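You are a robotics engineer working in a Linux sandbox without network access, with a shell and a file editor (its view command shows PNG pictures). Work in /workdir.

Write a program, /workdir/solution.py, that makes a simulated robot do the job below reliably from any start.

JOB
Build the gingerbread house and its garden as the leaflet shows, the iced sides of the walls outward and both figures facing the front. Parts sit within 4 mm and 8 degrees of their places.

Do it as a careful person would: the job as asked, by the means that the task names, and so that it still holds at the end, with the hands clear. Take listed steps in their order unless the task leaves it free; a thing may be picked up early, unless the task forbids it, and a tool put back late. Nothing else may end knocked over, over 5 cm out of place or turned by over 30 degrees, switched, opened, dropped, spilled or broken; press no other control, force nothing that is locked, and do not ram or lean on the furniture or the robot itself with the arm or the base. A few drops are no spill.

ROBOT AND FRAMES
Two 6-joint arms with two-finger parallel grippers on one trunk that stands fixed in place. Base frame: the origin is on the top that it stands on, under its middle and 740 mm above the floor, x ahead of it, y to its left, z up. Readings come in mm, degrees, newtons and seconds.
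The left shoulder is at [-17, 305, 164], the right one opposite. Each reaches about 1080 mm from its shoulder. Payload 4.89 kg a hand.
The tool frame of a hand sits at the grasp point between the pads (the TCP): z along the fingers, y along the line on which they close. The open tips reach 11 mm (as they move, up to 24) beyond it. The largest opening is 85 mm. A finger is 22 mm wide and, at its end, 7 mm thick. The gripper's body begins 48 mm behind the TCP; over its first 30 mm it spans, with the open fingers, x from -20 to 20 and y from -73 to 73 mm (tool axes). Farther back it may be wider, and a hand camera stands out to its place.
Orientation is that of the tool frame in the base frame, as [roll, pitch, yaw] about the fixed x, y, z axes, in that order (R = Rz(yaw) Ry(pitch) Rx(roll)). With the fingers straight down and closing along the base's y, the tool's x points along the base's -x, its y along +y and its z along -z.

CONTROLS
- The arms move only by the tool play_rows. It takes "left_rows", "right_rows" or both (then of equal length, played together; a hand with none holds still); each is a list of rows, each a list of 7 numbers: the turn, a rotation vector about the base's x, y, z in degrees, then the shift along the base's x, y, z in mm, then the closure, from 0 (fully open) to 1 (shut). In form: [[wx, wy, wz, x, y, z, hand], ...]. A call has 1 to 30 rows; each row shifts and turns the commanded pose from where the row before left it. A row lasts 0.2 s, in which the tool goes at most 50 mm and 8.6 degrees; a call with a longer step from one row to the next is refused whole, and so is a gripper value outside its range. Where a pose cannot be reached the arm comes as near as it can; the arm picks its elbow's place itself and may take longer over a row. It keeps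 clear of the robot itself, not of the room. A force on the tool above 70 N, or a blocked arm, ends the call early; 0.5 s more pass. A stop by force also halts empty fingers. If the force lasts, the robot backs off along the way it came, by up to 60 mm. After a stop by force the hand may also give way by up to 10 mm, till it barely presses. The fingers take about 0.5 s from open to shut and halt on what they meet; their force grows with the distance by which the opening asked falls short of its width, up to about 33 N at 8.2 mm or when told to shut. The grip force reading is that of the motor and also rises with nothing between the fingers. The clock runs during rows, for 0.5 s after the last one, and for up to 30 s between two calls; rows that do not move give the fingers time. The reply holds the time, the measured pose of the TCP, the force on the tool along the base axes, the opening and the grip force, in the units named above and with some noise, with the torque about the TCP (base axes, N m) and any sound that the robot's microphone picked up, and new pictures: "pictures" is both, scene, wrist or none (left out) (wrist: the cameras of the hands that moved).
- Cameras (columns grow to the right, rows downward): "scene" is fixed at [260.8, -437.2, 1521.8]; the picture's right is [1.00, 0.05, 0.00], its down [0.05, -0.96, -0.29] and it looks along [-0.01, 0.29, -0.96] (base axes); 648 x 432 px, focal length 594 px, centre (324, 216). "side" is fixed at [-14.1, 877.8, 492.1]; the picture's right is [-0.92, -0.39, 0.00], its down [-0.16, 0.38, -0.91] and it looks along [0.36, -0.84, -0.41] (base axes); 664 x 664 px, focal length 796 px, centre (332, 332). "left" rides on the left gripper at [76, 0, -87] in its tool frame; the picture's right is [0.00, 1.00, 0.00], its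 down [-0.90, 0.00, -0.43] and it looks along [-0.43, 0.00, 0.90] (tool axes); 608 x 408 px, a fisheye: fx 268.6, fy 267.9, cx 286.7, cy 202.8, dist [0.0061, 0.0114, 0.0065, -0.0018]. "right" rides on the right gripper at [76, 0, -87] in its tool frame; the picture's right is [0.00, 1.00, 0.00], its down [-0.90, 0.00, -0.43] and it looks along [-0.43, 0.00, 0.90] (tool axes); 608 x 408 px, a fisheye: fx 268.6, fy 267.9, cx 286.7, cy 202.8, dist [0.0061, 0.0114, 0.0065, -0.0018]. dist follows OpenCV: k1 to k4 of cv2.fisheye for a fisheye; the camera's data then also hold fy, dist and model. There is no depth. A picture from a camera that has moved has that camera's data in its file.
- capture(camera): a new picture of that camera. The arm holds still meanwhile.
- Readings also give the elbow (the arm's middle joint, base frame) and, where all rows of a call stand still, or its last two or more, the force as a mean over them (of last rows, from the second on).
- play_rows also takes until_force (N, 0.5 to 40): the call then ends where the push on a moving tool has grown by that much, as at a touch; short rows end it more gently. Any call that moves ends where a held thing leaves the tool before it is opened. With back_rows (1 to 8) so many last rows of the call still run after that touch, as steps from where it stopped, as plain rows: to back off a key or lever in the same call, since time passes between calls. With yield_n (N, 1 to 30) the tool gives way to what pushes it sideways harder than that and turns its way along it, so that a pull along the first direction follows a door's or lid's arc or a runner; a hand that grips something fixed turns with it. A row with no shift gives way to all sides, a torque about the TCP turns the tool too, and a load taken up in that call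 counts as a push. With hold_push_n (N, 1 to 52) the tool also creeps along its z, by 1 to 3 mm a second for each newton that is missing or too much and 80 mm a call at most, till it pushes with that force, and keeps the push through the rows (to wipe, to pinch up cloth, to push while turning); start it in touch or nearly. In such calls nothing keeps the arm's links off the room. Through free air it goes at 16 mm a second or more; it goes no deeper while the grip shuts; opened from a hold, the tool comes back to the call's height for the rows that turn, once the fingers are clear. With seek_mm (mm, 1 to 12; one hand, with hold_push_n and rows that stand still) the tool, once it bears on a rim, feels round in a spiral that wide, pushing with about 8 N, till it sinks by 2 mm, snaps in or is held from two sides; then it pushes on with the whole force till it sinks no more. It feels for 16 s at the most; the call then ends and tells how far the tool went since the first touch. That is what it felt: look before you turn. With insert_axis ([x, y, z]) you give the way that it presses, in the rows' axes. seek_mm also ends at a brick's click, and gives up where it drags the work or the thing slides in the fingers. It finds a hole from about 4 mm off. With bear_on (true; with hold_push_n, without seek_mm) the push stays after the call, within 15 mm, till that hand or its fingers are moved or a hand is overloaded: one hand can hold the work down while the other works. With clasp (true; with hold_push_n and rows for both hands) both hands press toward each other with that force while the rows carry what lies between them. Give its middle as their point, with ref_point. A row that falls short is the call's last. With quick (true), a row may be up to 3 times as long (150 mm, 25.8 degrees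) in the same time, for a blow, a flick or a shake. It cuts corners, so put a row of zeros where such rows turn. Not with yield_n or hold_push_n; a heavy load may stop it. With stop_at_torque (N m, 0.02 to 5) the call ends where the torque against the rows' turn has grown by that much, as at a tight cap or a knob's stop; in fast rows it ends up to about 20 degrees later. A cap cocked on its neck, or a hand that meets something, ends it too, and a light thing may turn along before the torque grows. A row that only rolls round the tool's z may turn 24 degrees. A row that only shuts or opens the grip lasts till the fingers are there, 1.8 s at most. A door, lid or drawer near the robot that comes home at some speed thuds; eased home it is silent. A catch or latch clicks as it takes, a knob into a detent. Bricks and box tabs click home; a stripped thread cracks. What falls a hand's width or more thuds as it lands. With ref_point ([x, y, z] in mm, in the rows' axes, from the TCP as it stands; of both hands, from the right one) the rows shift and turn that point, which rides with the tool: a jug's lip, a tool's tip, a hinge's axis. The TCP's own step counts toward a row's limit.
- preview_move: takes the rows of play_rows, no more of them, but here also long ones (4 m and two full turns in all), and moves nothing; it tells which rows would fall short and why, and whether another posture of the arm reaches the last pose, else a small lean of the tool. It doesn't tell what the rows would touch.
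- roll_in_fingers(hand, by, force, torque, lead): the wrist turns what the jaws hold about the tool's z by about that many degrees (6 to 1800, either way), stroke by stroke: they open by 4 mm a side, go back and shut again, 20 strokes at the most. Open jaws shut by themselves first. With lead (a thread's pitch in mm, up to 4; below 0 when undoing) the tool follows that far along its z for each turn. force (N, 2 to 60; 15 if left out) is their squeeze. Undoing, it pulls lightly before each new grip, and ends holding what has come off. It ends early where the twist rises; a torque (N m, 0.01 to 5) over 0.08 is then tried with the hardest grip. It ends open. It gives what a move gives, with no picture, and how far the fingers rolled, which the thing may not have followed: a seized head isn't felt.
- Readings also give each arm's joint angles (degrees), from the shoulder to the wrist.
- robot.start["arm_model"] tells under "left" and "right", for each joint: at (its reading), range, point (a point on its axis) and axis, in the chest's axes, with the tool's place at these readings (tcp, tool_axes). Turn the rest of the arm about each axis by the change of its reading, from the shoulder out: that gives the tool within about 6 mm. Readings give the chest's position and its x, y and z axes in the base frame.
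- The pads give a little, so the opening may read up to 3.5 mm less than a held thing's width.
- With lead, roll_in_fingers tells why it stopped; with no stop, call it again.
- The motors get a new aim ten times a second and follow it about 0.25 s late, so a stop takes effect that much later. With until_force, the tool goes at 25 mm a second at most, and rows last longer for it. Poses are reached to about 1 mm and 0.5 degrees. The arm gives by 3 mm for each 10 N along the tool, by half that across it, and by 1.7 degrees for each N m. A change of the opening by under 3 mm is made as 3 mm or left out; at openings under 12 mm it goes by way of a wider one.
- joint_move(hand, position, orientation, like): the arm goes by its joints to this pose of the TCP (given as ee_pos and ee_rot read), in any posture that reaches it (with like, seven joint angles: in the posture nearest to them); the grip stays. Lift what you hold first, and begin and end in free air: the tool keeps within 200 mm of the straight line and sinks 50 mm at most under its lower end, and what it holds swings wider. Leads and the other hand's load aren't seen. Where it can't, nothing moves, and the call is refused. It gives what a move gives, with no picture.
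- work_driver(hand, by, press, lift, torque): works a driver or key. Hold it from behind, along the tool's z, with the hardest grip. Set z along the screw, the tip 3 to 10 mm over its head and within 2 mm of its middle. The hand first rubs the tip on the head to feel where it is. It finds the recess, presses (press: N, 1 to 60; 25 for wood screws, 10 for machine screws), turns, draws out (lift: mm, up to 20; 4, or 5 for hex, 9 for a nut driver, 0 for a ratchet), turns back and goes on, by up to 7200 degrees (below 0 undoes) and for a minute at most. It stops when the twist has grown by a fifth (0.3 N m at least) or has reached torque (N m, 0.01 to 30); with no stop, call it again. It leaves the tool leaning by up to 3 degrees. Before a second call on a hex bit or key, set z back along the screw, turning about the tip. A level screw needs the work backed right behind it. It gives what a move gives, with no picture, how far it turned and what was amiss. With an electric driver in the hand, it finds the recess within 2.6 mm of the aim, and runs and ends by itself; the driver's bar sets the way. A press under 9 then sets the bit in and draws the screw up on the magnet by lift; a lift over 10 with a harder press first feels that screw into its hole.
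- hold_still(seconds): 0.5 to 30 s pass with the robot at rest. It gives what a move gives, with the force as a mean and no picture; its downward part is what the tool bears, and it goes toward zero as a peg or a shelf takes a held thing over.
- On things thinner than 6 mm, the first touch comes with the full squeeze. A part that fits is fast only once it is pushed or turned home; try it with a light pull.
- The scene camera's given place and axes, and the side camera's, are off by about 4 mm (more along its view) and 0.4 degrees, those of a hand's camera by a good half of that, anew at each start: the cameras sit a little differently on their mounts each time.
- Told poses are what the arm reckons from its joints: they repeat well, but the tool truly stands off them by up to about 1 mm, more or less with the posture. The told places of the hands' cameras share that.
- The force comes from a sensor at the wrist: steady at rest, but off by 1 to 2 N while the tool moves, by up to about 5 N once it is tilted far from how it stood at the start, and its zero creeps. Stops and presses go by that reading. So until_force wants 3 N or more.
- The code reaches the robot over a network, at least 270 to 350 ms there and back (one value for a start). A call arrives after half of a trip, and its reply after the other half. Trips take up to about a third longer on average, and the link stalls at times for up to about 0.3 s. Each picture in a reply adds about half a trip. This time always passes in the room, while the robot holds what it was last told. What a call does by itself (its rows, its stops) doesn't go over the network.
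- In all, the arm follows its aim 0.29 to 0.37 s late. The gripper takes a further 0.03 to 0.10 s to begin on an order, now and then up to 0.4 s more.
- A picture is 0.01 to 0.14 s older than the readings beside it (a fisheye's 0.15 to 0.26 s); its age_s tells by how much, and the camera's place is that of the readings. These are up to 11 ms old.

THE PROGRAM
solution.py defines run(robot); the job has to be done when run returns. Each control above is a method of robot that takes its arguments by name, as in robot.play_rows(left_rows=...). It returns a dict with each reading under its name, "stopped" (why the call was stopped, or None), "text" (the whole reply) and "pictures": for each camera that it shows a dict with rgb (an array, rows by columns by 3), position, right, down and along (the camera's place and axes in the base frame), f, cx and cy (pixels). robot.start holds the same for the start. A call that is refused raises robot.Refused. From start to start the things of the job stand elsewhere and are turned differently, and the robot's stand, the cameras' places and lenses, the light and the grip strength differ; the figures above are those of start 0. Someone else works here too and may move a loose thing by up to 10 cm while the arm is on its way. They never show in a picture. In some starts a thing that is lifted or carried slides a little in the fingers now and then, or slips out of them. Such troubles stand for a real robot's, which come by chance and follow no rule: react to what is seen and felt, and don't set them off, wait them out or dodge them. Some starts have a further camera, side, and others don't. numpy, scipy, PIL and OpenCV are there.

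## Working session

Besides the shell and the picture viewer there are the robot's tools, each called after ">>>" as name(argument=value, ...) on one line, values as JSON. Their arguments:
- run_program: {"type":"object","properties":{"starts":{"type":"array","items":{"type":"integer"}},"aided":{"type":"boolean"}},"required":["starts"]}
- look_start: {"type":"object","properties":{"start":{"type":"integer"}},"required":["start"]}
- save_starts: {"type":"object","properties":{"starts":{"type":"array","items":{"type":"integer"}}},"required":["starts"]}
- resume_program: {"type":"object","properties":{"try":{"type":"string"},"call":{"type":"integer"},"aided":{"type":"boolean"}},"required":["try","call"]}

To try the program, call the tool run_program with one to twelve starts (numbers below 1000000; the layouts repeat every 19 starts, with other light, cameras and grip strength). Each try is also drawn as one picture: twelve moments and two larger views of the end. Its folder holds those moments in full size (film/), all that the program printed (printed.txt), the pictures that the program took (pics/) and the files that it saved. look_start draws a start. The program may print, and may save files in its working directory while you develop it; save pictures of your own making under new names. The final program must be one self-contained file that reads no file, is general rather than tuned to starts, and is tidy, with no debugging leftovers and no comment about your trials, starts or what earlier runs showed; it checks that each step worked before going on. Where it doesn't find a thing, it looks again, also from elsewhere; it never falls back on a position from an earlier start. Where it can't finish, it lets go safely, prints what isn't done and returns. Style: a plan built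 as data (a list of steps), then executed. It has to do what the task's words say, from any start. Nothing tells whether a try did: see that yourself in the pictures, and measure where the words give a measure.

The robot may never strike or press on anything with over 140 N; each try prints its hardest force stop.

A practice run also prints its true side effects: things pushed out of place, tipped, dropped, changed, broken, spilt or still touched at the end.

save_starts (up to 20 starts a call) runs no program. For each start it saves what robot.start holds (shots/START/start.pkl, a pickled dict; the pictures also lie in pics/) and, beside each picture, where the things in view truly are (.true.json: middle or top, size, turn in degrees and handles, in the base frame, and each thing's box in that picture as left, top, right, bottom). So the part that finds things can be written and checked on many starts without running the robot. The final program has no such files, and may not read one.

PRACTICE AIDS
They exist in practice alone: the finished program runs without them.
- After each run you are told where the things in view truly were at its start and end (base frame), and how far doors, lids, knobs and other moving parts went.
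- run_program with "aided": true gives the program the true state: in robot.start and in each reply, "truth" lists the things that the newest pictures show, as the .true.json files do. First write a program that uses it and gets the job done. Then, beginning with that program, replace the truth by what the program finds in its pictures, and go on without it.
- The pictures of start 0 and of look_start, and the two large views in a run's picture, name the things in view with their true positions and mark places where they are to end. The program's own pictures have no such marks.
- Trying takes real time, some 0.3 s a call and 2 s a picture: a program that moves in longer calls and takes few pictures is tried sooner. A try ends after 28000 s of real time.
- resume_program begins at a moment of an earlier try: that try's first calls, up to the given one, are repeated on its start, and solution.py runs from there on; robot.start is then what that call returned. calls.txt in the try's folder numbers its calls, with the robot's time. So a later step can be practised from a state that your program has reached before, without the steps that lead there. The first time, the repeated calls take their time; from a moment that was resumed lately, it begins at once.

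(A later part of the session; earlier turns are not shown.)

View /workdir/tmp/sc0.png

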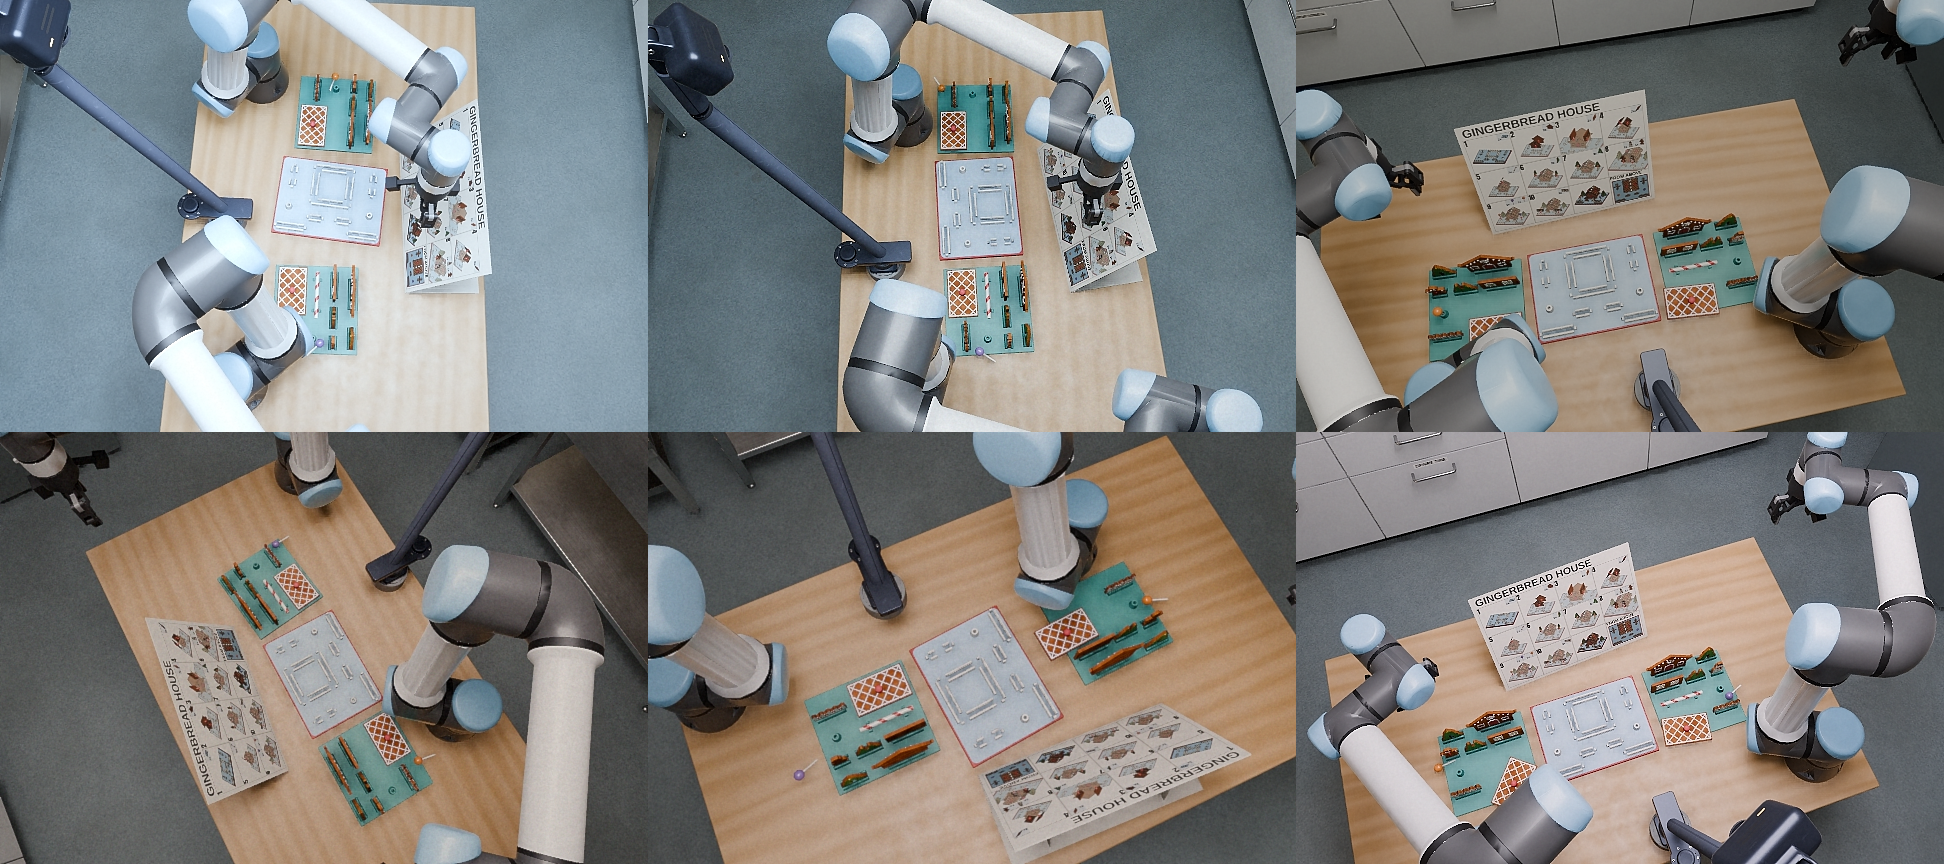

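View /workdir/tmp/sc6.png

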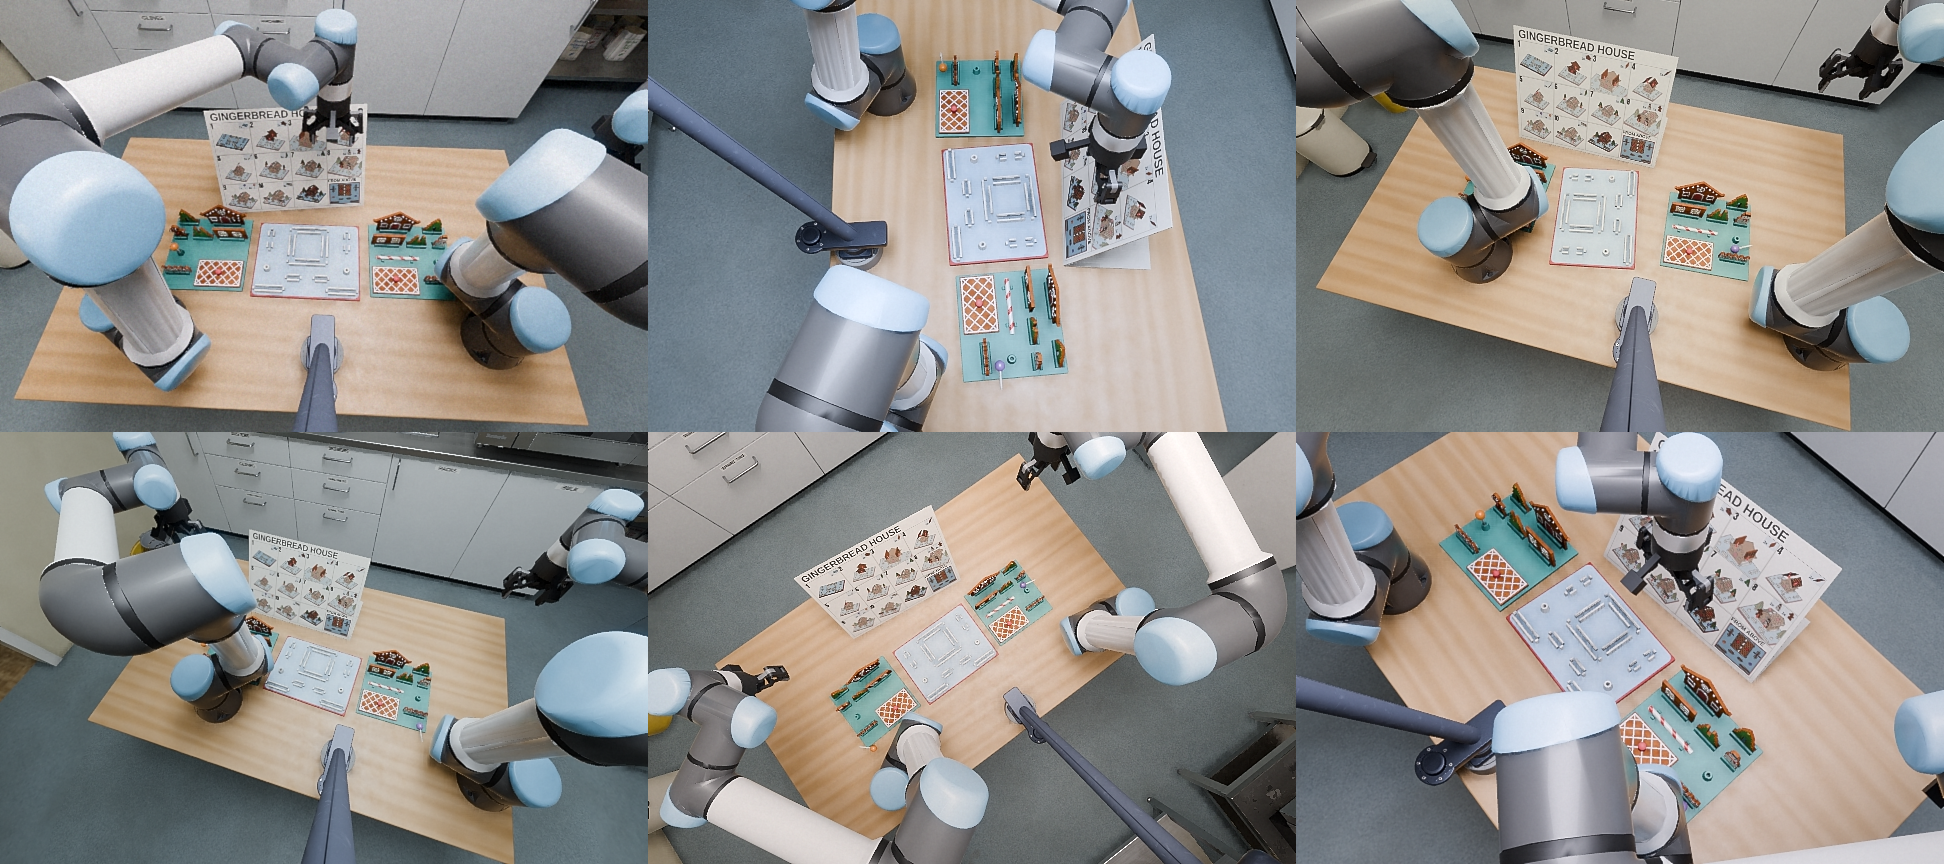

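View /workdir/tmp/sc12.png

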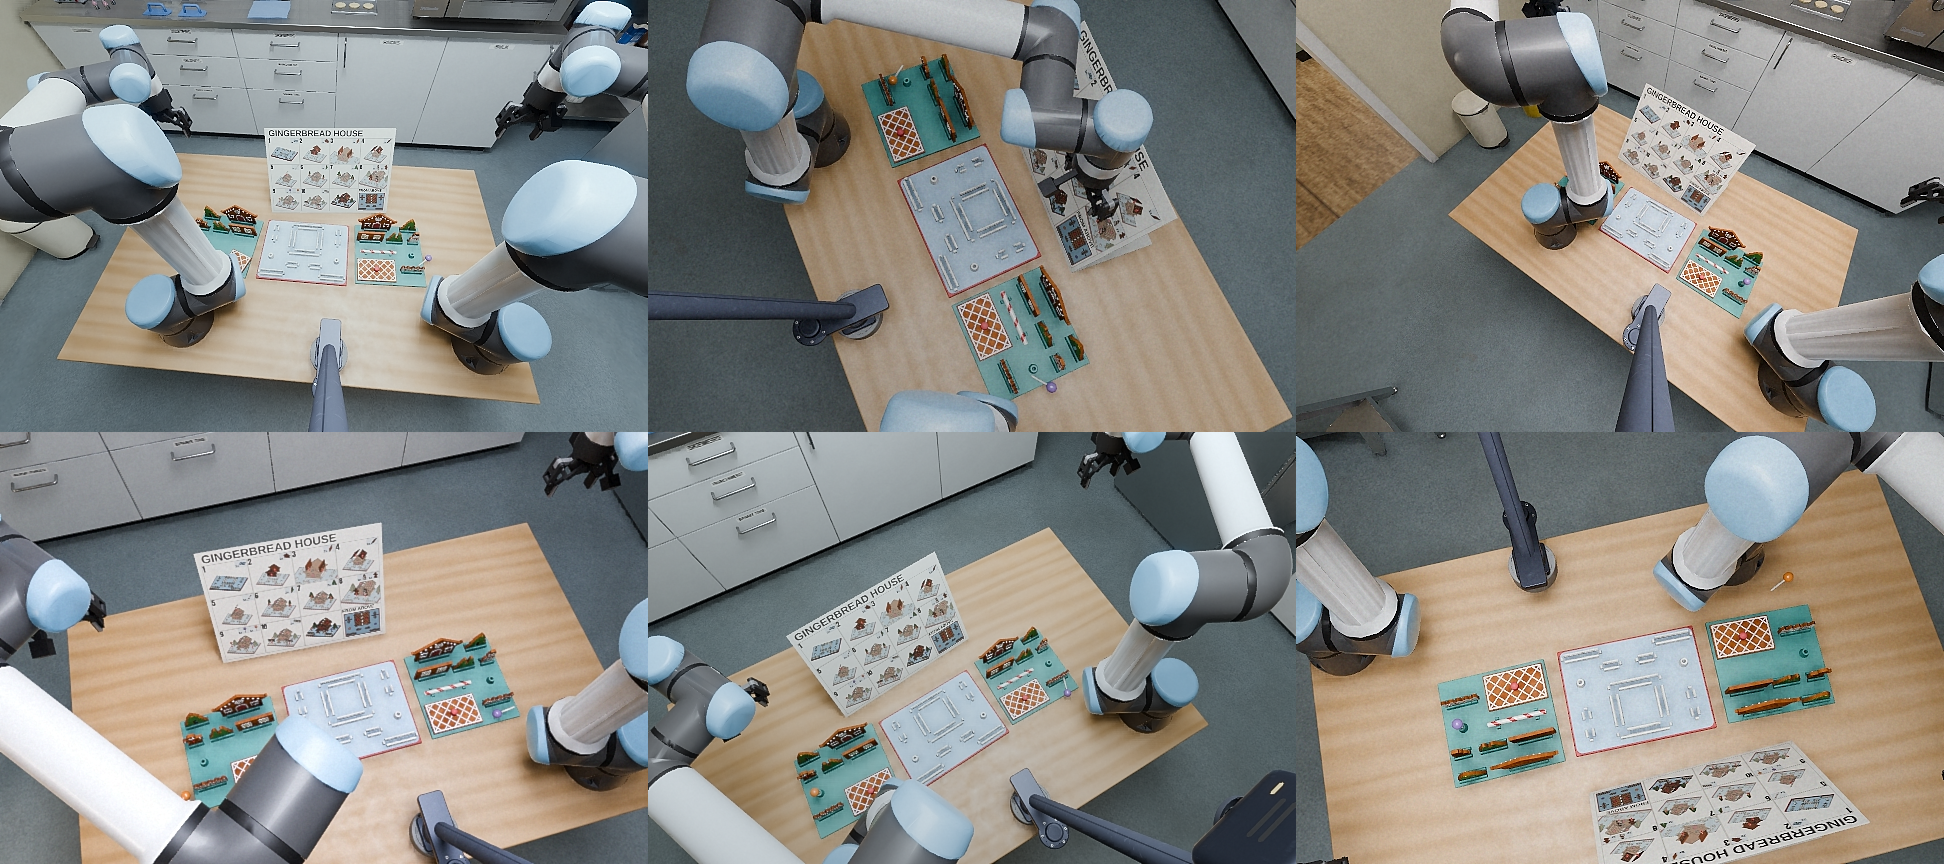

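```bash
cd /workdir; python3 -c "
import cv2,numpy as np
ims=[cv2.imread(f'/workdir/shots/{s}/pics/000_side.png') for s in range(19)]
print([i.shape for i in ims])
for j in range(0,19,6):
    t=[cv2.resize(i,(664,664)) for i in ims[j:j+6]]
    while len(t)<6: t.append(np.zeros((664,664,3),np.uint8))
    cv2.imwrite(f'/workdir/tmp/si{j}.png',np.vstack([np.hstack(t[:3]),np.hstack(t[3:])]))
import pickle
for s in range(19):
    st=pickle.load(open(f'shots/{s}/start.pkl','rb'))
    print(s,[(c,np.round(p['position']),p['f'],p.get('cx'),p.get('cy'),p.get('model'),p['rgb'].shape) for c,p in st['pictures'].items() if c in('side','left')])
"
```

```text
[(664, 664, 3), (664, 664, 3), (664, 664, 3), (664, 664, 3), (664, 664, 3), (664, 664, 3), (664, 664, 3), (664, 664, 3), (664, 664, 3), (664, 664, 3), (664, 664, 3), (664, 664, 3), (664, 664, 3), (664, 664, 3), (664, 664, 3), (664, 664, 3), (664, 664, 3), (664, 664, 3), (664, 664, 3)]
0 [('left', array([399., -16., 366.]), 268.6, 286.7, 202.8, 'fisheye', (408, 608, 3)), ('side', array([-14., 878., 492.]), 795.5, 332.0, 332.0, None, (664, 664, 3))]
1 [('left', array([398.,  30., 376.]), 268.6, 286.7, 202.8, 'fisheye', (408, 608, 3)), ('side', array([-137.,  -49., 1164.]), 584.4, 332.0, 332.0, None, (664, 664, 3))]
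2 [('left', array([367., 450., 383.]), 268.6, 286.7, 202.8, 'fisheye', (408, 608, 3)), ('side', array([939., 939., 950.]), 835.6, 332.0, 332.0, None, (664, 664, 3))]
3 [('left', array([346., 621., 433.]), 268.6, 286.7, 202.8, 'fisheye', (408, 608, 3)), ('side', array([-996., 1765., 1115.]), 912.2, 332.0, 332.0, None, (664, 664, 3))]
4 [('left', array([361., 581., 526.]), 268.6, 286.7, 202.8, 'fisheye', (408, 608, 3)), ('side', array([-753., 1292., 1074.]), 912.2, 332.0, 332.0, None, (664, 664, 3))]
5 [('left', array([383., 477., 343.]), 268.6, 286.7, 202.8, 'fisheye', (408, 608, 3)), ('side', array([ 639., -512., 1053.]), 912.2, 332.0, 332.0, None, (664, 664, 3))]
6 [('left', array([398.,  -6., 328.]), 268.6, 286.7, 202.8, 'fisheye', (408, 608, 3)), ('side', array([294., 758., 731.]), 808.6, 332.0, 332.0, None, (664, 664, 3))]
7 [('left', array([398.,  18., 372.]), 268.6, 286.7, 202.8, 'fisheye', (408, 608, 3)), ('side', array([ 12., 804., 802.]), 597.8, 332.0, 332.0, None, (664, 664, 3))]
8 [('left', array([435., 701., 450.]), 268.6, 286.7, 202.8, 'fisheye', (408, 608, 3)), ('side', array([1045., -136.,  851.]), 454.4, 332.0, 332.0, None, (664, 664, 3))]
9 [('left', array([353., 601., 374.]), 268.6, 286.7, 202.8, 'fisheye', (408, 608, 3)), ('side', array([877., 156., 999.]), 433.0, 332.0, 332.0, None, (664, 664, 3))]
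10 [('left', array([370., 485., 408.]), 268.6, 286.7, 202.8, 'fisheye', (408, 608, 3)), ('side', array([ 91., 943., 570.]), 685.3, 332.0, 332.0, None, (664, 664, 3))]
11 [('left', array([308., -67., 378.]), 268.6, 286.7, 202.8, 'fisheye', (408, 608, 3)), ('side', array([980.,  54., 834.]), 473.2, 332.0, 332.0, None, (664, 664, 3))]
12 [('left', array([496., 541., 339.]), 268.6, 286.7, 202.8, 'fisheye', (408, 608, 3)), ('side', array([938., 172., 985.]), 433.3, 332.0, 332.0, None, (664, 664, 3))]
13 [('left', array([398.,   3., 353.]), 268.6, 286.7, 202.8, 'fisheye', (408, 608, 3)), ('side', array([-86., 941., 500.]), 746.7, 332.0, 332.0, None, (664, 664, 3))]
14 [('left', array([436., 697., 454.]), 268.6, 286.7, 202.8, 'fisheye', (408, 608, 3)), ('side', array([ 944., -559.,  790.]), 602.4, 332.0, 332.0, None, (664, 664, 3))]
15 [('left', array([366., 567., 518.]), 268.6, 286.7, 202.8, 'fisheye', (408, 608, 3)), ('side', array([ 862., -240., 1049.]), 539.1, 332.0, 332.0, None, (664, 664, 3))]
16 [('left', array([379., 474., 376.]), 268.6, 286.7, 202.8, 'fisheye', (408, 608, 3)), ('side', array([ 872., -562.,  890.]), 861.5, 332.0, 332.0, None, (664, 664, 3))]
17 [('left', array([517., 604., 384.]), 268.6, 286.7, 202.8, 'fisheye', (408, 608, 3)), ('side', array([-254.,  769.,  772.]), 549.3, 332.0, 332.0, None, (664, 664, 3))]
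18 [('left', array([386., 472., 377.]), 268.6, 286.7, 202.8, 'fisheye', (408, 608, 3)), ('side', array([917., 240., 842.]), 473.7, 332.0, 332.0, None, (664, 664, 3))]
```

View /workdir/tmp/si0.png

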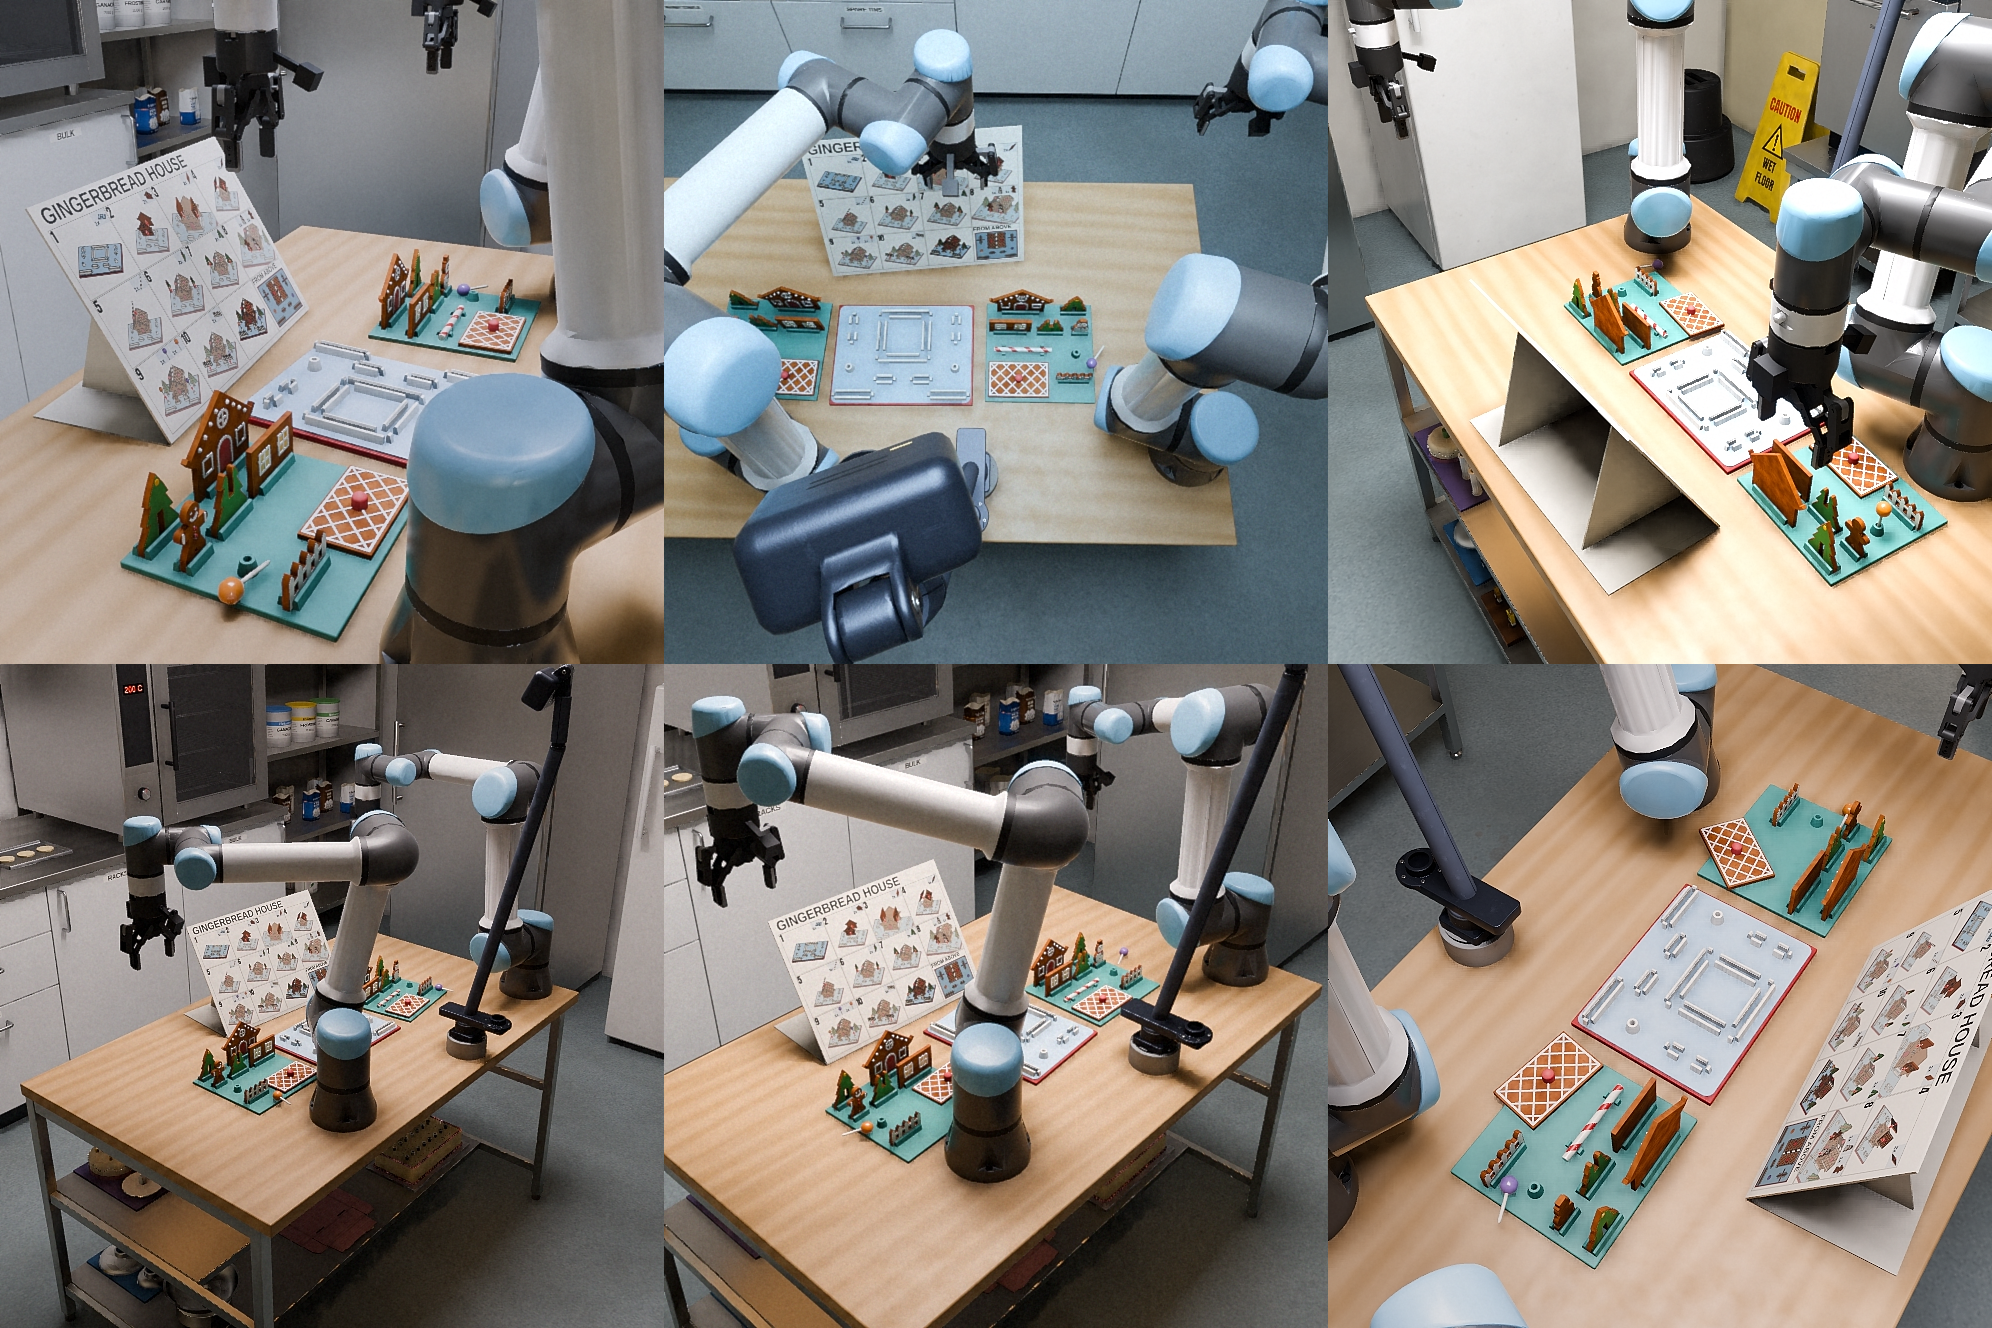

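```bash
mkdir -p /workdir/dev; cd /workdir; cat > dev/base.py <<'EOF'
import numpy as np, cv2, math
from scipy.spatial.transform import Rotation as Rot

def unit(v):
    v = np.asarray(v, float); return v / np.linalg.norm(v)
def rz(d): return Rot.from_euler('z', d, degrees=True).as_matrix()
def ry(d): return Rot.from_euler('y', d, degrees=True).as_matrix()
def rx(d): return Rot.from_euler('x', d, degrees=True).as_matrix()
DOWN = np.diag([-1., 1., -1.])

class Cam:
    def __init__(s, pic):
        s.p = np.array(pic['position'], float)
        R = np.array([pic['right'], pic['down'], pic['along']], float)
        u, _, vt = np.linalg.svd(R); s.R = u @ vt
        s.fx = pic['f']; s.fy = pic.get('fy', pic['f']); s.cx = pic['cx']; s.cy = pic['cy']
        s.fish = pic.get('model') == 'fisheye'
        s.k = np.array(pic.get('dist', [0, 0, 0, 0]), float)
        s.rgb = pic.get('rgb')
    def project(s, P):
        q = (np.asarray(P, float) - s.p) @ s.R.T
        if s.fish:
            r = np.hypot(q[..., 0], q[..., 1]); t = np.arctan2(r, q[..., 2]); t2 = t * t
            d = t * (1 + t2 * (s.k[0] + t2 * (s.k[1] + t2 * (s.k[2] + t2 * s.k[3])))) / np.maximum(r, 1e-9)
        else:
            d = 1 / q[..., 2]
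        return np.stack([s.cx + s.fx * q[..., 0] * d, s.cy + s.fy * q[..., 1] * d], -1)
    def ray(s, uv):
        uv = np.asarray(uv, float)
        a = (uv[..., 0] - s.cx) / s.fx; b = (uv[..., 1] - s.cy) / s.fy
        if s.fish:
            d = np.hypot(a, b); t = d.copy()
            for _ in range(8):
                t2 = t * t
                t = d / (1 + t2 * (s.k[0] + t2 * (s.k[1] + t2 * (s.k[2] + t2 * s.k[3]))))
            m = np.sin(t) / np.maximum(d, 1e-9)
            q = np.stack([a * m, b * m, np.cos(t)], -1)
        else:
            q = np.stack([a, b, np.ones_like(a)], -1); q /= np.linalg.norm(q, axis=-1, keepdims=True)
        return q @ s.R
    def on_z(s, uv, z):
        r = s.ray(uv); return s.p + r * ((z - s.p[2]) / r[..., 2])[..., None]
    def rect(s, o, ex, ey, w, h, res=1.0, interp=cv2.INTER_CUBIC):
        u, v = np.meshgrid(np.arange(int(w / res)) * res, np.arange(int(h / res)) * res)
        P = np.asarray(o, float) + u[..., None] * np.asarray(ex, float) + v[..., None] * np.asarray(ey, float)
        uv = s.project(P).astype(np.float32)
        return cv2.remap(s.rgb, uv[..., 0], uv[..., 1], interp)

class Arm:
    def __init__(s, robot, name):
        s.robot = robot; s.name = name; s.read(robot.start); s.sync(); s.g = 0.0
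    def read(s, r):
        s.last = r
        s.mp = np.array(r[s.name + '_ee_pos'], float)
        s.mR = Rot.from_euler('xyz', r[s.name + '_ee_rot'], degrees=True).as_matrix()
        s.F = np.array(r[s.name + '_ft_force']); s.w = r[s.name + '_grip_width']
    def sync(s):
        s.p = s.mp.copy(); s.R = s.mR.copy()
    def rows(s, p=None, R=None, g=None, step=45., turn=8., n=1):
        p = s.p if p is None else np.asarray(p, float); R = s.R if R is None else R
        g = s.g if g is None else g
        w = Rot.from_matrix(R @ s.R.T).as_rotvec(degrees=True); d = p - s.p
        n = max(n, int(math.ceil(max(np.linalg.norm(d) / step, np.linalg.norm(w) / turn))))
        s.p = p.copy(); s.R = R.copy(); s.g = g
        return [[*map(float, w / n), *map(float, d / n), float(g)] for _ in range(n)]
    def play(s, rows, **kw):
        for i in range(0, len(rows), 30):
            k = dict(kw)
            if i + 30 < len(rows): k.pop('pictures', None)
            r = s.robot.play_rows(**{s.name + '_rows': rows[i:i + 30]}, **k)
            s.read(r)
            if r['stopped']:
                print('STOPPED', r['stopped']); s.sync(); break
        return r
    def go(s, p=None, R=None, g=None, step=45., turn=8., n=1, **kw):
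        return s.play(s.rows(p, R, g, step, turn, n), **kw)
    def cam_at(s, c, R):
        return np.asarray(c, float) - R @ np.array([76., 0, -87])
EOF
python3 -c "
import sys; sys.path.insert(0,'dev')
from base import *
import pickle
st=pickle.load(open('shots/2/start.pkl','rb'))
c=Cam(st['pictures']['scene']); d=Cam(st['pictures']['side'])
print(c.on_z(np.array([[194,234],[359,203]]),0))
def tri(a,b):
    A=np.zeros((3,3));B=np.zeros(3)
    for cam,uv in((c,a),(d,b)):
        r=cam.ray(np.array(uv,float));M=np.eye(3)-np.outer(r,r);A+=M;B+=M@cam.p
    return np.linalg.solve(A,B)
for z in (200,220,240,260): print(z,c.on_z(np.array([[158,125],[349,90]]),z))
"

```

```text
[[ 444.22577026  327.20525763    0.        ]
 [ 443.91779089 -101.5972197     0.        ]]
200 [[ 646.96919095  340.3562849   200.        ]
 [ 652.93220821 -112.01604246  200.        ]]
220 [[ 633.38877077  335.33872768  220.        ]
 [ 639.23299099 -108.0213011   220.        ]]
240 [[ 619.80835059  330.32117045  240.        ]
 [ 625.53377378 -104.02655974  240.        ]]
260 [[ 606.22793041  325.30361323  260.        ]
 [ 611.83455656 -100.03181839  260.        ]]
```

```bash
cd /workdir; cat > dev/explore1.py <<'EOF'
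def run(robot):
    L = Arm(robot, 'left'); Rr = Arm(robot, 'right')
    up = unit([160, 0, 262]); n = np.array([-up[2], 0, up[0]]); o = np.array([444., 327, 0])
    R = ry(-33) @ DOWN
    L.go([330, 400, 330], R)
    for v in (235, 150, 75):
        for u in ((55, 160, 265, 370) if v != 150 else (370, 265, 160, 55)):
            c = o + up * v + np.array([0, -u, 0]) + n * 165
            L.go(L.cam_at(c, R), R, n=3)
            r = robot.capture(camera='left')
            print(L.mp)
    # board from above
    R = ry(25.5) @ DOWN
    for c in ([255, 100, 300], [255, 100, 190], [200, 30, 170], [310, 30, 170], [310, 170, 170], [200, 170, 170]):
        L.go(L.cam_at(c, R), R, n=3); robot.capture(camera='left'); print(L.mp, L.last['left_joint angles'])
    L.go(L.cam_at([260, 380, 300], R), R, n=3); robot.capture(camera='left')
    L.go([450, 500, 300], DOWN)
    Rr.go(Rr.cam_at([260, -190, 300], R), R, n=3); robot.capture(camera='right')
    Rr.go(Rr.cam_at([240, -190, 240], DOWN), DOWN, n=3); robot.capture(camera='right')
    R = ry(-20) @ DOWN
    for c in ([170, -130, 220], [170, -240, 220]):
        Rr.go(Rr.cam_at(c, R), R, n=3); robot.capture(camera='right'); print(Rr.mp, Rr.last['right_joint angles'])
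    print(Rr.last['text'])
    print(robot.capture(camera='scene'))
EOF
cat dev/base.py dev/explore1.py > solution.py
```

```text
(no output)
```

>>> run_program(starts=[2], aided=true)

```text
start 2: the program ran to its end; ended at 57 s after 49 calls; force stops 0; side effects: none; picture: runs/002_start2/film.png
truly, at the start (base frame, mm): iced house board middle [255.0, 100.0, 13.0], turned -90.0 degrees; gingerbread gable middle [348.0, 333.0, 60.0], turned -93.0 degrees; gingerbread gable middle [347.0, -143.0, 60.0], turned -90.0 degrees; gingerbread wall middle [300.0, 314.0, 36.0], turned -93.0 degrees; gingerbread wall middle [301.0, -121.0, 36.0], turned -90.0 degrees; forked tree half middle [305.0, 398.0, 38.0], turned -93.0 degrees; forked tree half middle [301.0, -205.0, 38.0], turned -90.0 degrees; pointed tree half middle [353.0, 445.0, 46.0], turned -93.0 degrees; pointed tree half middle [347.0, -255.0, 46.0], turned -90.0 degrees; gingerbread man middle [308.0, 459.0, 40.0], turned -93.0 degrees; snowman biscuit middle [301.0, -267.0, 41.0], turned -90.0 degrees; biscuit fence middle [203.0, 449.0, 26.0], turned -93.0 degrees; biscuit fence middle [197.0, -251.0, 26.0], turned -90.0 degrees; gingerbread roof panel middle [194.0, 337.0, 20.0], turned -93.0 degrees; lollipop middle [255.0, 454.0, 37.0], turned -93.0 degrees; gingerbread roof panel middle [176.0, -123.0, 20.0], turned -95.0 degrees
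truly, at the end (base frame, mm): iced house board middle [255.0, 100.0, 13.0], turned -90.0 degrees; gingerbread gable middle [348.0, 333.0, 60.0], turned -93.0 degrees; gingerbread gable middle [347.0, -143.0, 60.0], turned -90.0 degrees; gingerbread wall middle [300.0, 314.0, 36.0], turned -93.0 degrees; gingerbread wall middle [301.0, -121.0, 36.0], turned -90.0 degrees; forked tree half middle [305.0, 398.0, 38.0], turned -93.0 degrees; forked tree half middle [301.0, -205.0, 38.0], turned -90.0 degrees; pointed tree half middle [353.0, 445.0, 46.0], turned -93.0 degrees; pointed tree half middle [347.0, -255.0, 46.0], turned -90.0 degrees; gingerbread man middle [308.0, 459.0, 40.0], turned -93.0 degrees; snowman biscuit middle [301.0, -267.0, 41.0], turned -90.0 degrees; biscuit fence middle [203.0, 449.0, 26.0], turned -93.0 degrees; biscuit fence middle [197.0, -251.0, 26.0], turned -90.0 degrees; gingerbread roof panel middle [194.0, 337.0, 20.0], turned -93.0 degrees; lollipop middle [255.0, 454.0, 37.0], turned -93.0 degrees; gingerbread roof panel middle [176.0, -123.0, 20.0], turned -95.0 degrees
, 76.0], 'yaw': -93.0, 'tilt': 0, 'foot_top_z': [8.0, 84.0]}, {'name': 'pointed tree half', 'centre': [347.0, -255.0, 46.0], 'size': [56.0, 7.0, 76.0], 'yaw': -90.0, 'tilt': 0, 'foot_top_z': [8.0, 84.0]}, {'name': 'gingerbread man', 'centre': [308.0, 459.0, 40.0], 'size': [43.0, 7.0, 64.0], 'yaw': -93.0, 'tilt': 0, 'foot_top_z': [8.0, 72.0]}, {'name': 'snowman biscuit', 'centre': [301.0, -267.0, 41.0], 'size': [32.0, 7.0, 66.0], 'yaw': -90.0, 'tilt': 0, 'foot_top_z': [8.0, 74.0]}, {'name': 'biscuit fence', 'centre': [203.0, 449.0, 26.0], 'size': [72.0, 7.0, 36.0], 'yaw': -93.0, 'tilt': 0, 'foot_top_z': [8.0, 44.0]}, {'name': 'biscuit fence', 'centre': [197.0, -251.0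, 26.0], 'size': [72.0, 7.0, 36.0], 'yaw': -90.0, 'tilt': 0, 'foot_top_z': [8.0, 44.0]}, {'name': 'gingerbread roof panel', 'centre': [194.0, 337.0, 20.0], 'size': [124.0, 75.0, 23.0], 'yaw': -93.0, 'tilt': 0, 'foot_top_z': [8.0, 31.0]}, {'name': 'lollipop', 'centre': [255.0, 454.0, 37.0], 'size': [21.0, 21.0, 58.0], 'yaw': -93.0, 'tilt': 3, 'foot_top_z': [7.0, 67.0]}, {'name': 'gingerbread roof panel', 'centre': [176.0, -123.0, 20.0], 'size': [124.0, 75.0, 23.0], 'yaw': -95.0, 'tilt': 0, 'foot_top_z': [8.0, 31.0]}], 'pictures': {'scene': {'position': array([ -34.7,   88.5, 1203.9]), 'right': array([-0.1994, -0.9799,  0.    ]), 'down': array([-0.9126,  0.1857, -0.3641]), 'along': array([ 0.3568, -0.0726, -0.9313]), 'f': 503.1, 'cx': 324.0, 'cy': 216.0, 'age_s': 0.121, 'rgb': array([[[108, 103,  98],
        [115, 112, 107],
        [114, 112, 106],
        ...,
        [ 42,  48,  47],
        [ 38,  44,  43],
        [ 38,  45,  44]],

       [[114, 111, 106],
        [115, 113, 107],
        [114, 112, 106],
        ...,
        [ 40,  45,  45],
        [ 41,  47,  46],
        [ 37,  43,  42]],

       [[115, 114, 108],
        [116, 115, 109],
        [115, 113, 108],
        ...,
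        [ 45,  49,  50],
        [ 40,  45,  45],
        [ 41,  47,  47]],

       ...,

       [[ 62,  66,  64],
        [ 63,  67,  64],
        [ 58,  62,  60],
        ...,
        [172, 171, 169],
        [171, 170, 168],
        [173, 171, 169]],

       [[ 65,  70,  66],
        [ 63,  68,  64],
        [ 58,  62,  59],
        ...,
        [171, 170, 168],
        [171, 171, 168],
        [173, 172, 169]],

       [[ 64,  69,  65],
        [ 61,  66,  63],
        [ 60,  64,  62],
        ...,
        [172, 171, 169],
        [173, 172, 169],
        [175, 175, 170]]], shape=(432, 648, 3), dtype=uint8)}}}
```

```bash
cd /workdir; ls runs/002_start2 runs/002_start2/*/; head -c 3500 runs/002_start2/printed.txt; cat runs/002_start2/calls.txt | head -8
```

```text
runs/002_start2:
calls.txt
film
film.png
pics
printed.txt
solution.py

runs/002_start2/film/:
00_0s.png
01_6s.png
02_12s.png
03_18s.png
04_25s.png
05_30s.png
06_36s.png
07_44s.png
08_49s.png
09_56s.png
10_57s.png
11_57s.png

runs/002_start2/pics/:
000_left.json
000_left.png
000_right.json
000_right.png
000_scene.json
000_scene.png
000_side.json
000_side.png
003_left.json
003_left.png
006_left.json
006_left.png
008_left.json
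008_left.png
010_left.json
010_left.png
013_left.json
013_left.png
015_left.json
015_left.png
017_left.json
017_left.png
020_left.json
020_left.png
022_left.json
022_left.png
024_left.json
024_left.png
027_left.json
027_left.png
029_left.json
029_left.png
032_left.json
032_left.png
034_left.json
034_left.png
036_left.json
036_left.png
039_left.json
039_left.png
041_left.json
041_left.png
043_left.json
043_left.png
046_left.json
046_left.png
050_right.json
050_right.png
052_right.json
052_right.png
054_right.json
054_right.png
057_right.json
057_right.png
058_scene.json
058_scene.png
[564.  283.8 247. ]
[564.2 179.6 246.3]
[564.6  73.6 246.8]
[564.  -30.8 246.4]
[519.7 -30.7 173.6]
[519.8  74.6 174. ]
[519.8 180.  174.1]
[519.8 284.7 174. ]
[480.5 284.2 110.3]
[480.9 179.3 110. ]
[480.5  74.  109.8]
[480.1 -30.7 109.9]
[313.5 112.7 180.6] [22.7, 3.8, 0.0, 109.2, 81.9, 77.7, 19.3]
[313.7 112.4  70.3] [22.7, 12.7, 0.0, 117.8, 98.8, 77.7, 19.3]
[258.8  42.6  50. ] [33.2, 15.9, 0.0, 118.2, 104.9, 72.6, 28.7]
[369.2  42.6  50.3] [27.1, 24.6, 0.0, 104.7, 98.6, 75.4, 23.1]
[368.9 183.1  49.8] [12.6, 15.4, 0.0, 117.7, 100.3, 82.9, 10.6]
[258.4 182.3  50.6] [16.5, 3.9, 0.0, 132.1, 103.7, 81.1, 13.9]
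[ 271.1 -129.2  164.7] [41.3, -20.2, 0.0, 140.3, 135.3, 103.2, 39.6]
[ 271.5 -239.6  164.6] [17.1, -43.8, 0.0, 150.3, 125.6, 95.6, 16.1]
time: 56.1
left_ee_pos: [477.7, 512.5, 291.4]
left_ee_rot: [-179.9, -8.0, -179.9]
left_ft_force: [-0.1, -0.4, -0.1]
left_wrist_torque: [0.07, -0.02, -0.02]
left_grip_width: 85.1
left_grasp_force: 0.0
left_joint angles: [-28.5, -6.5, 0.0, 102.7, 89.1, 93.7, -28.2]
left_elbow: [21.1, 390.9, 586.1]
right_ee_pos: [271.5, -239.6, 164.6]
right_ee_rot: [179.9, 19.9, -180.0]
right_ft_force: [-0.1, 0.3, -0.4]
right_wrist_torque: [-0.06, -0.05, -0.01]
right_grip_width: 85.1
right_grasp_force: 0.0
right_joint angles: [17.1, -43.8, 0.0, 150.3, 125.6, 95.6, 16.1]
right_elbow: [-222.9, -500.0, 471.1]
right joints allow a turn about the tool's z of: [150.0, -190.0]
chest position: [-0.0, 0.0, 164.0]
chest axes: [[1.0, -0.0001, 0.0], [0.0001, 1.0, 0.0], [0.0, 0.0, 1.0]]
{'stopped': None, 'text': 'taken', 'taken': '', 'truth': [{'name': 'iced house board', 'centre': [255.0, 100.0, 13.0], 'size': [290.0, 220.0, 26.0], 'yaw': -90.0, 'tilt': 0, 'foot_top_z': [0.0, 26.0]}, {'name': 'gingerbread gable', 'centre': [348.0, 333.0, 60.0], 'size': [133.0, 7.0, 104.0], 'yaw': -93.0, 'tilt': 0, 'foot_top_z': [8.0, 112.0]}, {'name': 'gingerbread gable', 'centre': [347.0, -143.0, 60.0], 'size': [133.0, 7.0, 104.0], 'yaw': -90.0, 'tilt': 0, 'foot_top_z': [8.0, 112.0]}, {'name': 'gingerbread wall', 'centre': [300.0, 314.0, 36.0], 'size': [88.0, 7.0, 56.0], 'yaw': -93.0, 'tilt': 0, 'foot_top_z': [8.0, 64.0]}, {'name': 'gingerbread wall', 'centre': [301.0, -121.0, 36.0], 'size': [88.0, 7.0, 56.0], 'yaw': -90.0, 'tilt': 0, 'foot_top_z': [8.0, 64.0]}, {'name': 'forked tree half', 'centre': [305.0, 398.0, 38.0], 'size': [56.0, 7.0, 60.0], 'yaw': -93.0, 'tilt': 0, 'foot_top_z':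 [8.0, 68.0]}, {'name': 'forked tree half', 'centre': [301.0, -205.0, 38.0], 'size': [56.0, 7.0, 60.0], 'yaw': -90.0, 'tilt': 0, 'foot_top_z': [8.0, 68.0]}, {'name': 'pointed tree half', 'centre': [353.0, 445.0, 46.0], 'size': [56.0, 7.0, 76.0], 'yaw': -93.0, 'tilt': 0, 'foot_top_z': [8.0, 84.0]}, {'name': 'pointed tree half', 'centre': [347.0, -255.0, 46.0], 'size': [56.0, 7.0, 76.0], 'yaw': -90.0, 'tilt': 0, 'foot_top_z': [8.0, 84.0]}, {'name': 'gingerbread man', 'centre': [308.0, 459.0, 40.0], 'size': [43.0, 7.0, 64.0], 'yaw': -93.0, 'tilt': 0, 'foot_top_z': [8.0, 72.0]}, {'name': 'snowman biscuit', 'centre': [301.0, -267.0, 41.0], 'size': [32.0, 7.0, 66.0], 'yaw': -90.0, 'tilt': 0, 'foot_top_z': [8.0, 74.0]}, {'name': 'biscuit fence', 'centre': [203.0, 449.0, 26.0], 'size': [72.0, 7.0, 36.0], 'yaw': -93.0, 'tilt': 0, 'foot_top_z': [8.0, 44.0]}, {'name': 'biscuit fence', 'centre': [197.0, -251.0, 26.0], 'size': [72.0, 7.0, 36.0], 'yaw': -90.0, 'tilt': 0, 'foot_top_z': [8.0, 44.0]}, {'name': 'gingerbread roof panel', 'centre': [194.0, 337.0, 20.0], 'size': [11 1.7 s play_rows
2 3.8 s play_rows
3 4.2 s capture
4 5.9 s play_rows
5 6.2 s capture
6 8.0 s play_rows
7 8.3 s capture
8 10.1 s play_rows
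```

View /workdir/runs/002_start2/film.png

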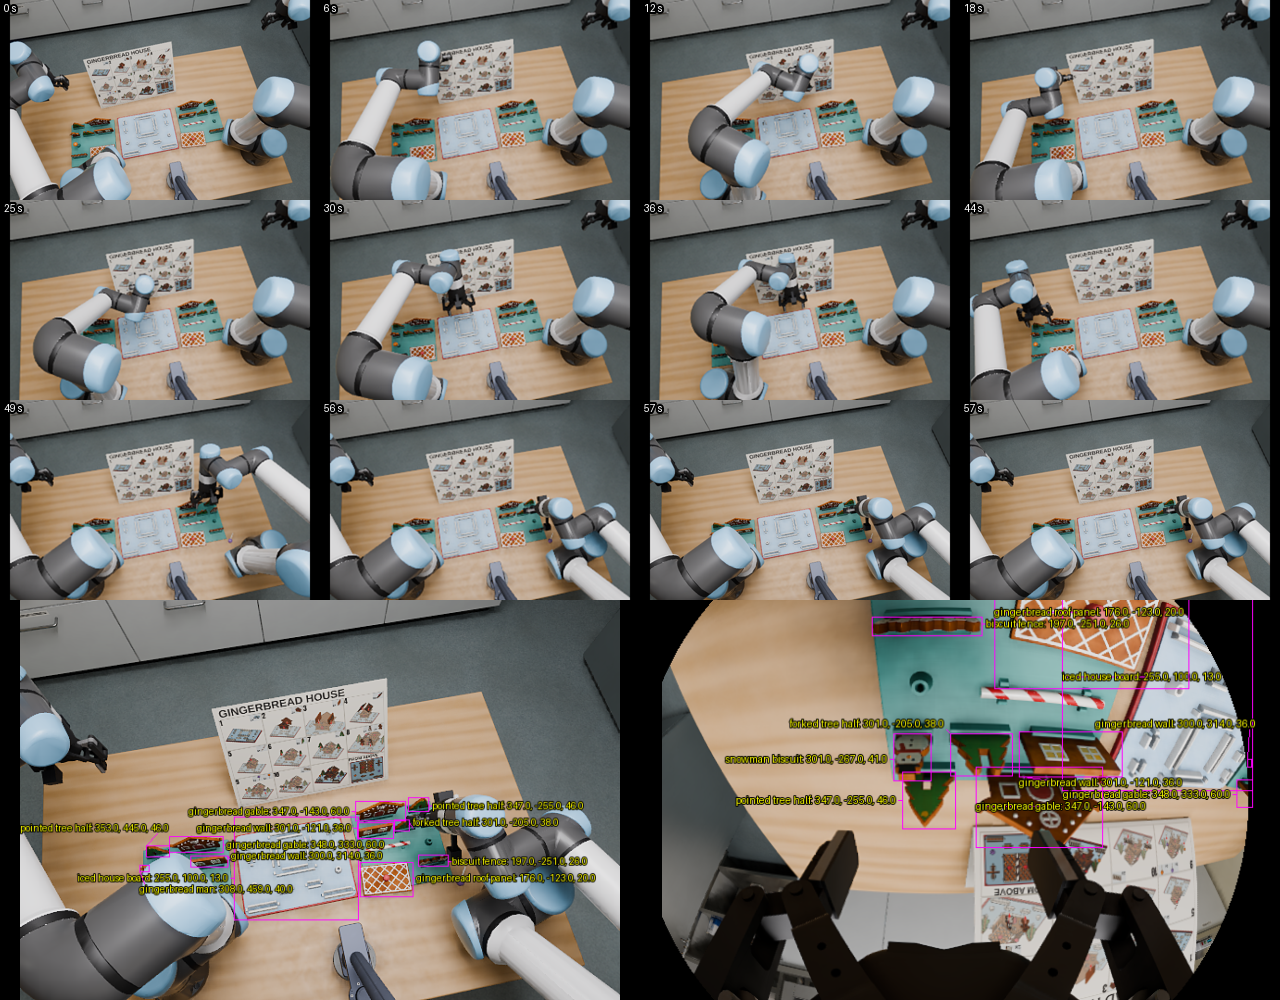

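```bash
cd /workdir; cat > dev/util.py <<'EOF'
import sys, json, glob, pickle, os
sys.path.insert(0,'/workdir/dev')
from base import *
def loadpic(path):
    d=json.load(open(path[:-4]+'.json')); d['rgb']=cv2.imread(path)[...,::-1].copy(); return d
def pics(run,cam=''):
    return sorted(glob.glob(f'{run}/pics/*{cam}.png'))
def save(path,rgb): cv2.imwrite(path,np.ascontiguousarray(rgb[...,::-1]))
def grid(ims,n):
    h=max(i.shape[0] for i in ims); w=max(i.shape[1] for i in ims)
    ims=[np.pad(i,((0,h-i.shape[0]),(0,w-i.shape[1]),(0,0))) for i in ims]
    while len(ims)%n: ims.append(np.zeros_like(ims[0]))
    return np.vstack([np.hstack(ims[i:i+n]) for i in range(0,len(ims),n)])
EOF
python3 -c "
import sys; sys.path.insert(0,'dev')
from util import *
P=pics('runs/002_start2','left')[1:13]
up = unit([160, 0, 262]); o = np.array([444., 327, 0])
k=0; out={}
for j,v in enumerate((235,150,75)):
    for u in ((55,160,265,370) if v!=150 else (370,265,160,55)):
        c=Cam(loadpic(P[k]));k+=1
        vv={235:225,150:135,75:48}[v]
        out[j,u]=c.rect(o+up*(vv+55)+np.array([0,-(u-62),0]),[0,-1,0],-up,124,110,0.16)
for j in range(3): save(f'tmp/leaf{j}.png',grid([out[j,u] for u in (55,160,265,370)],2))
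"
```

```text
(no output)
```

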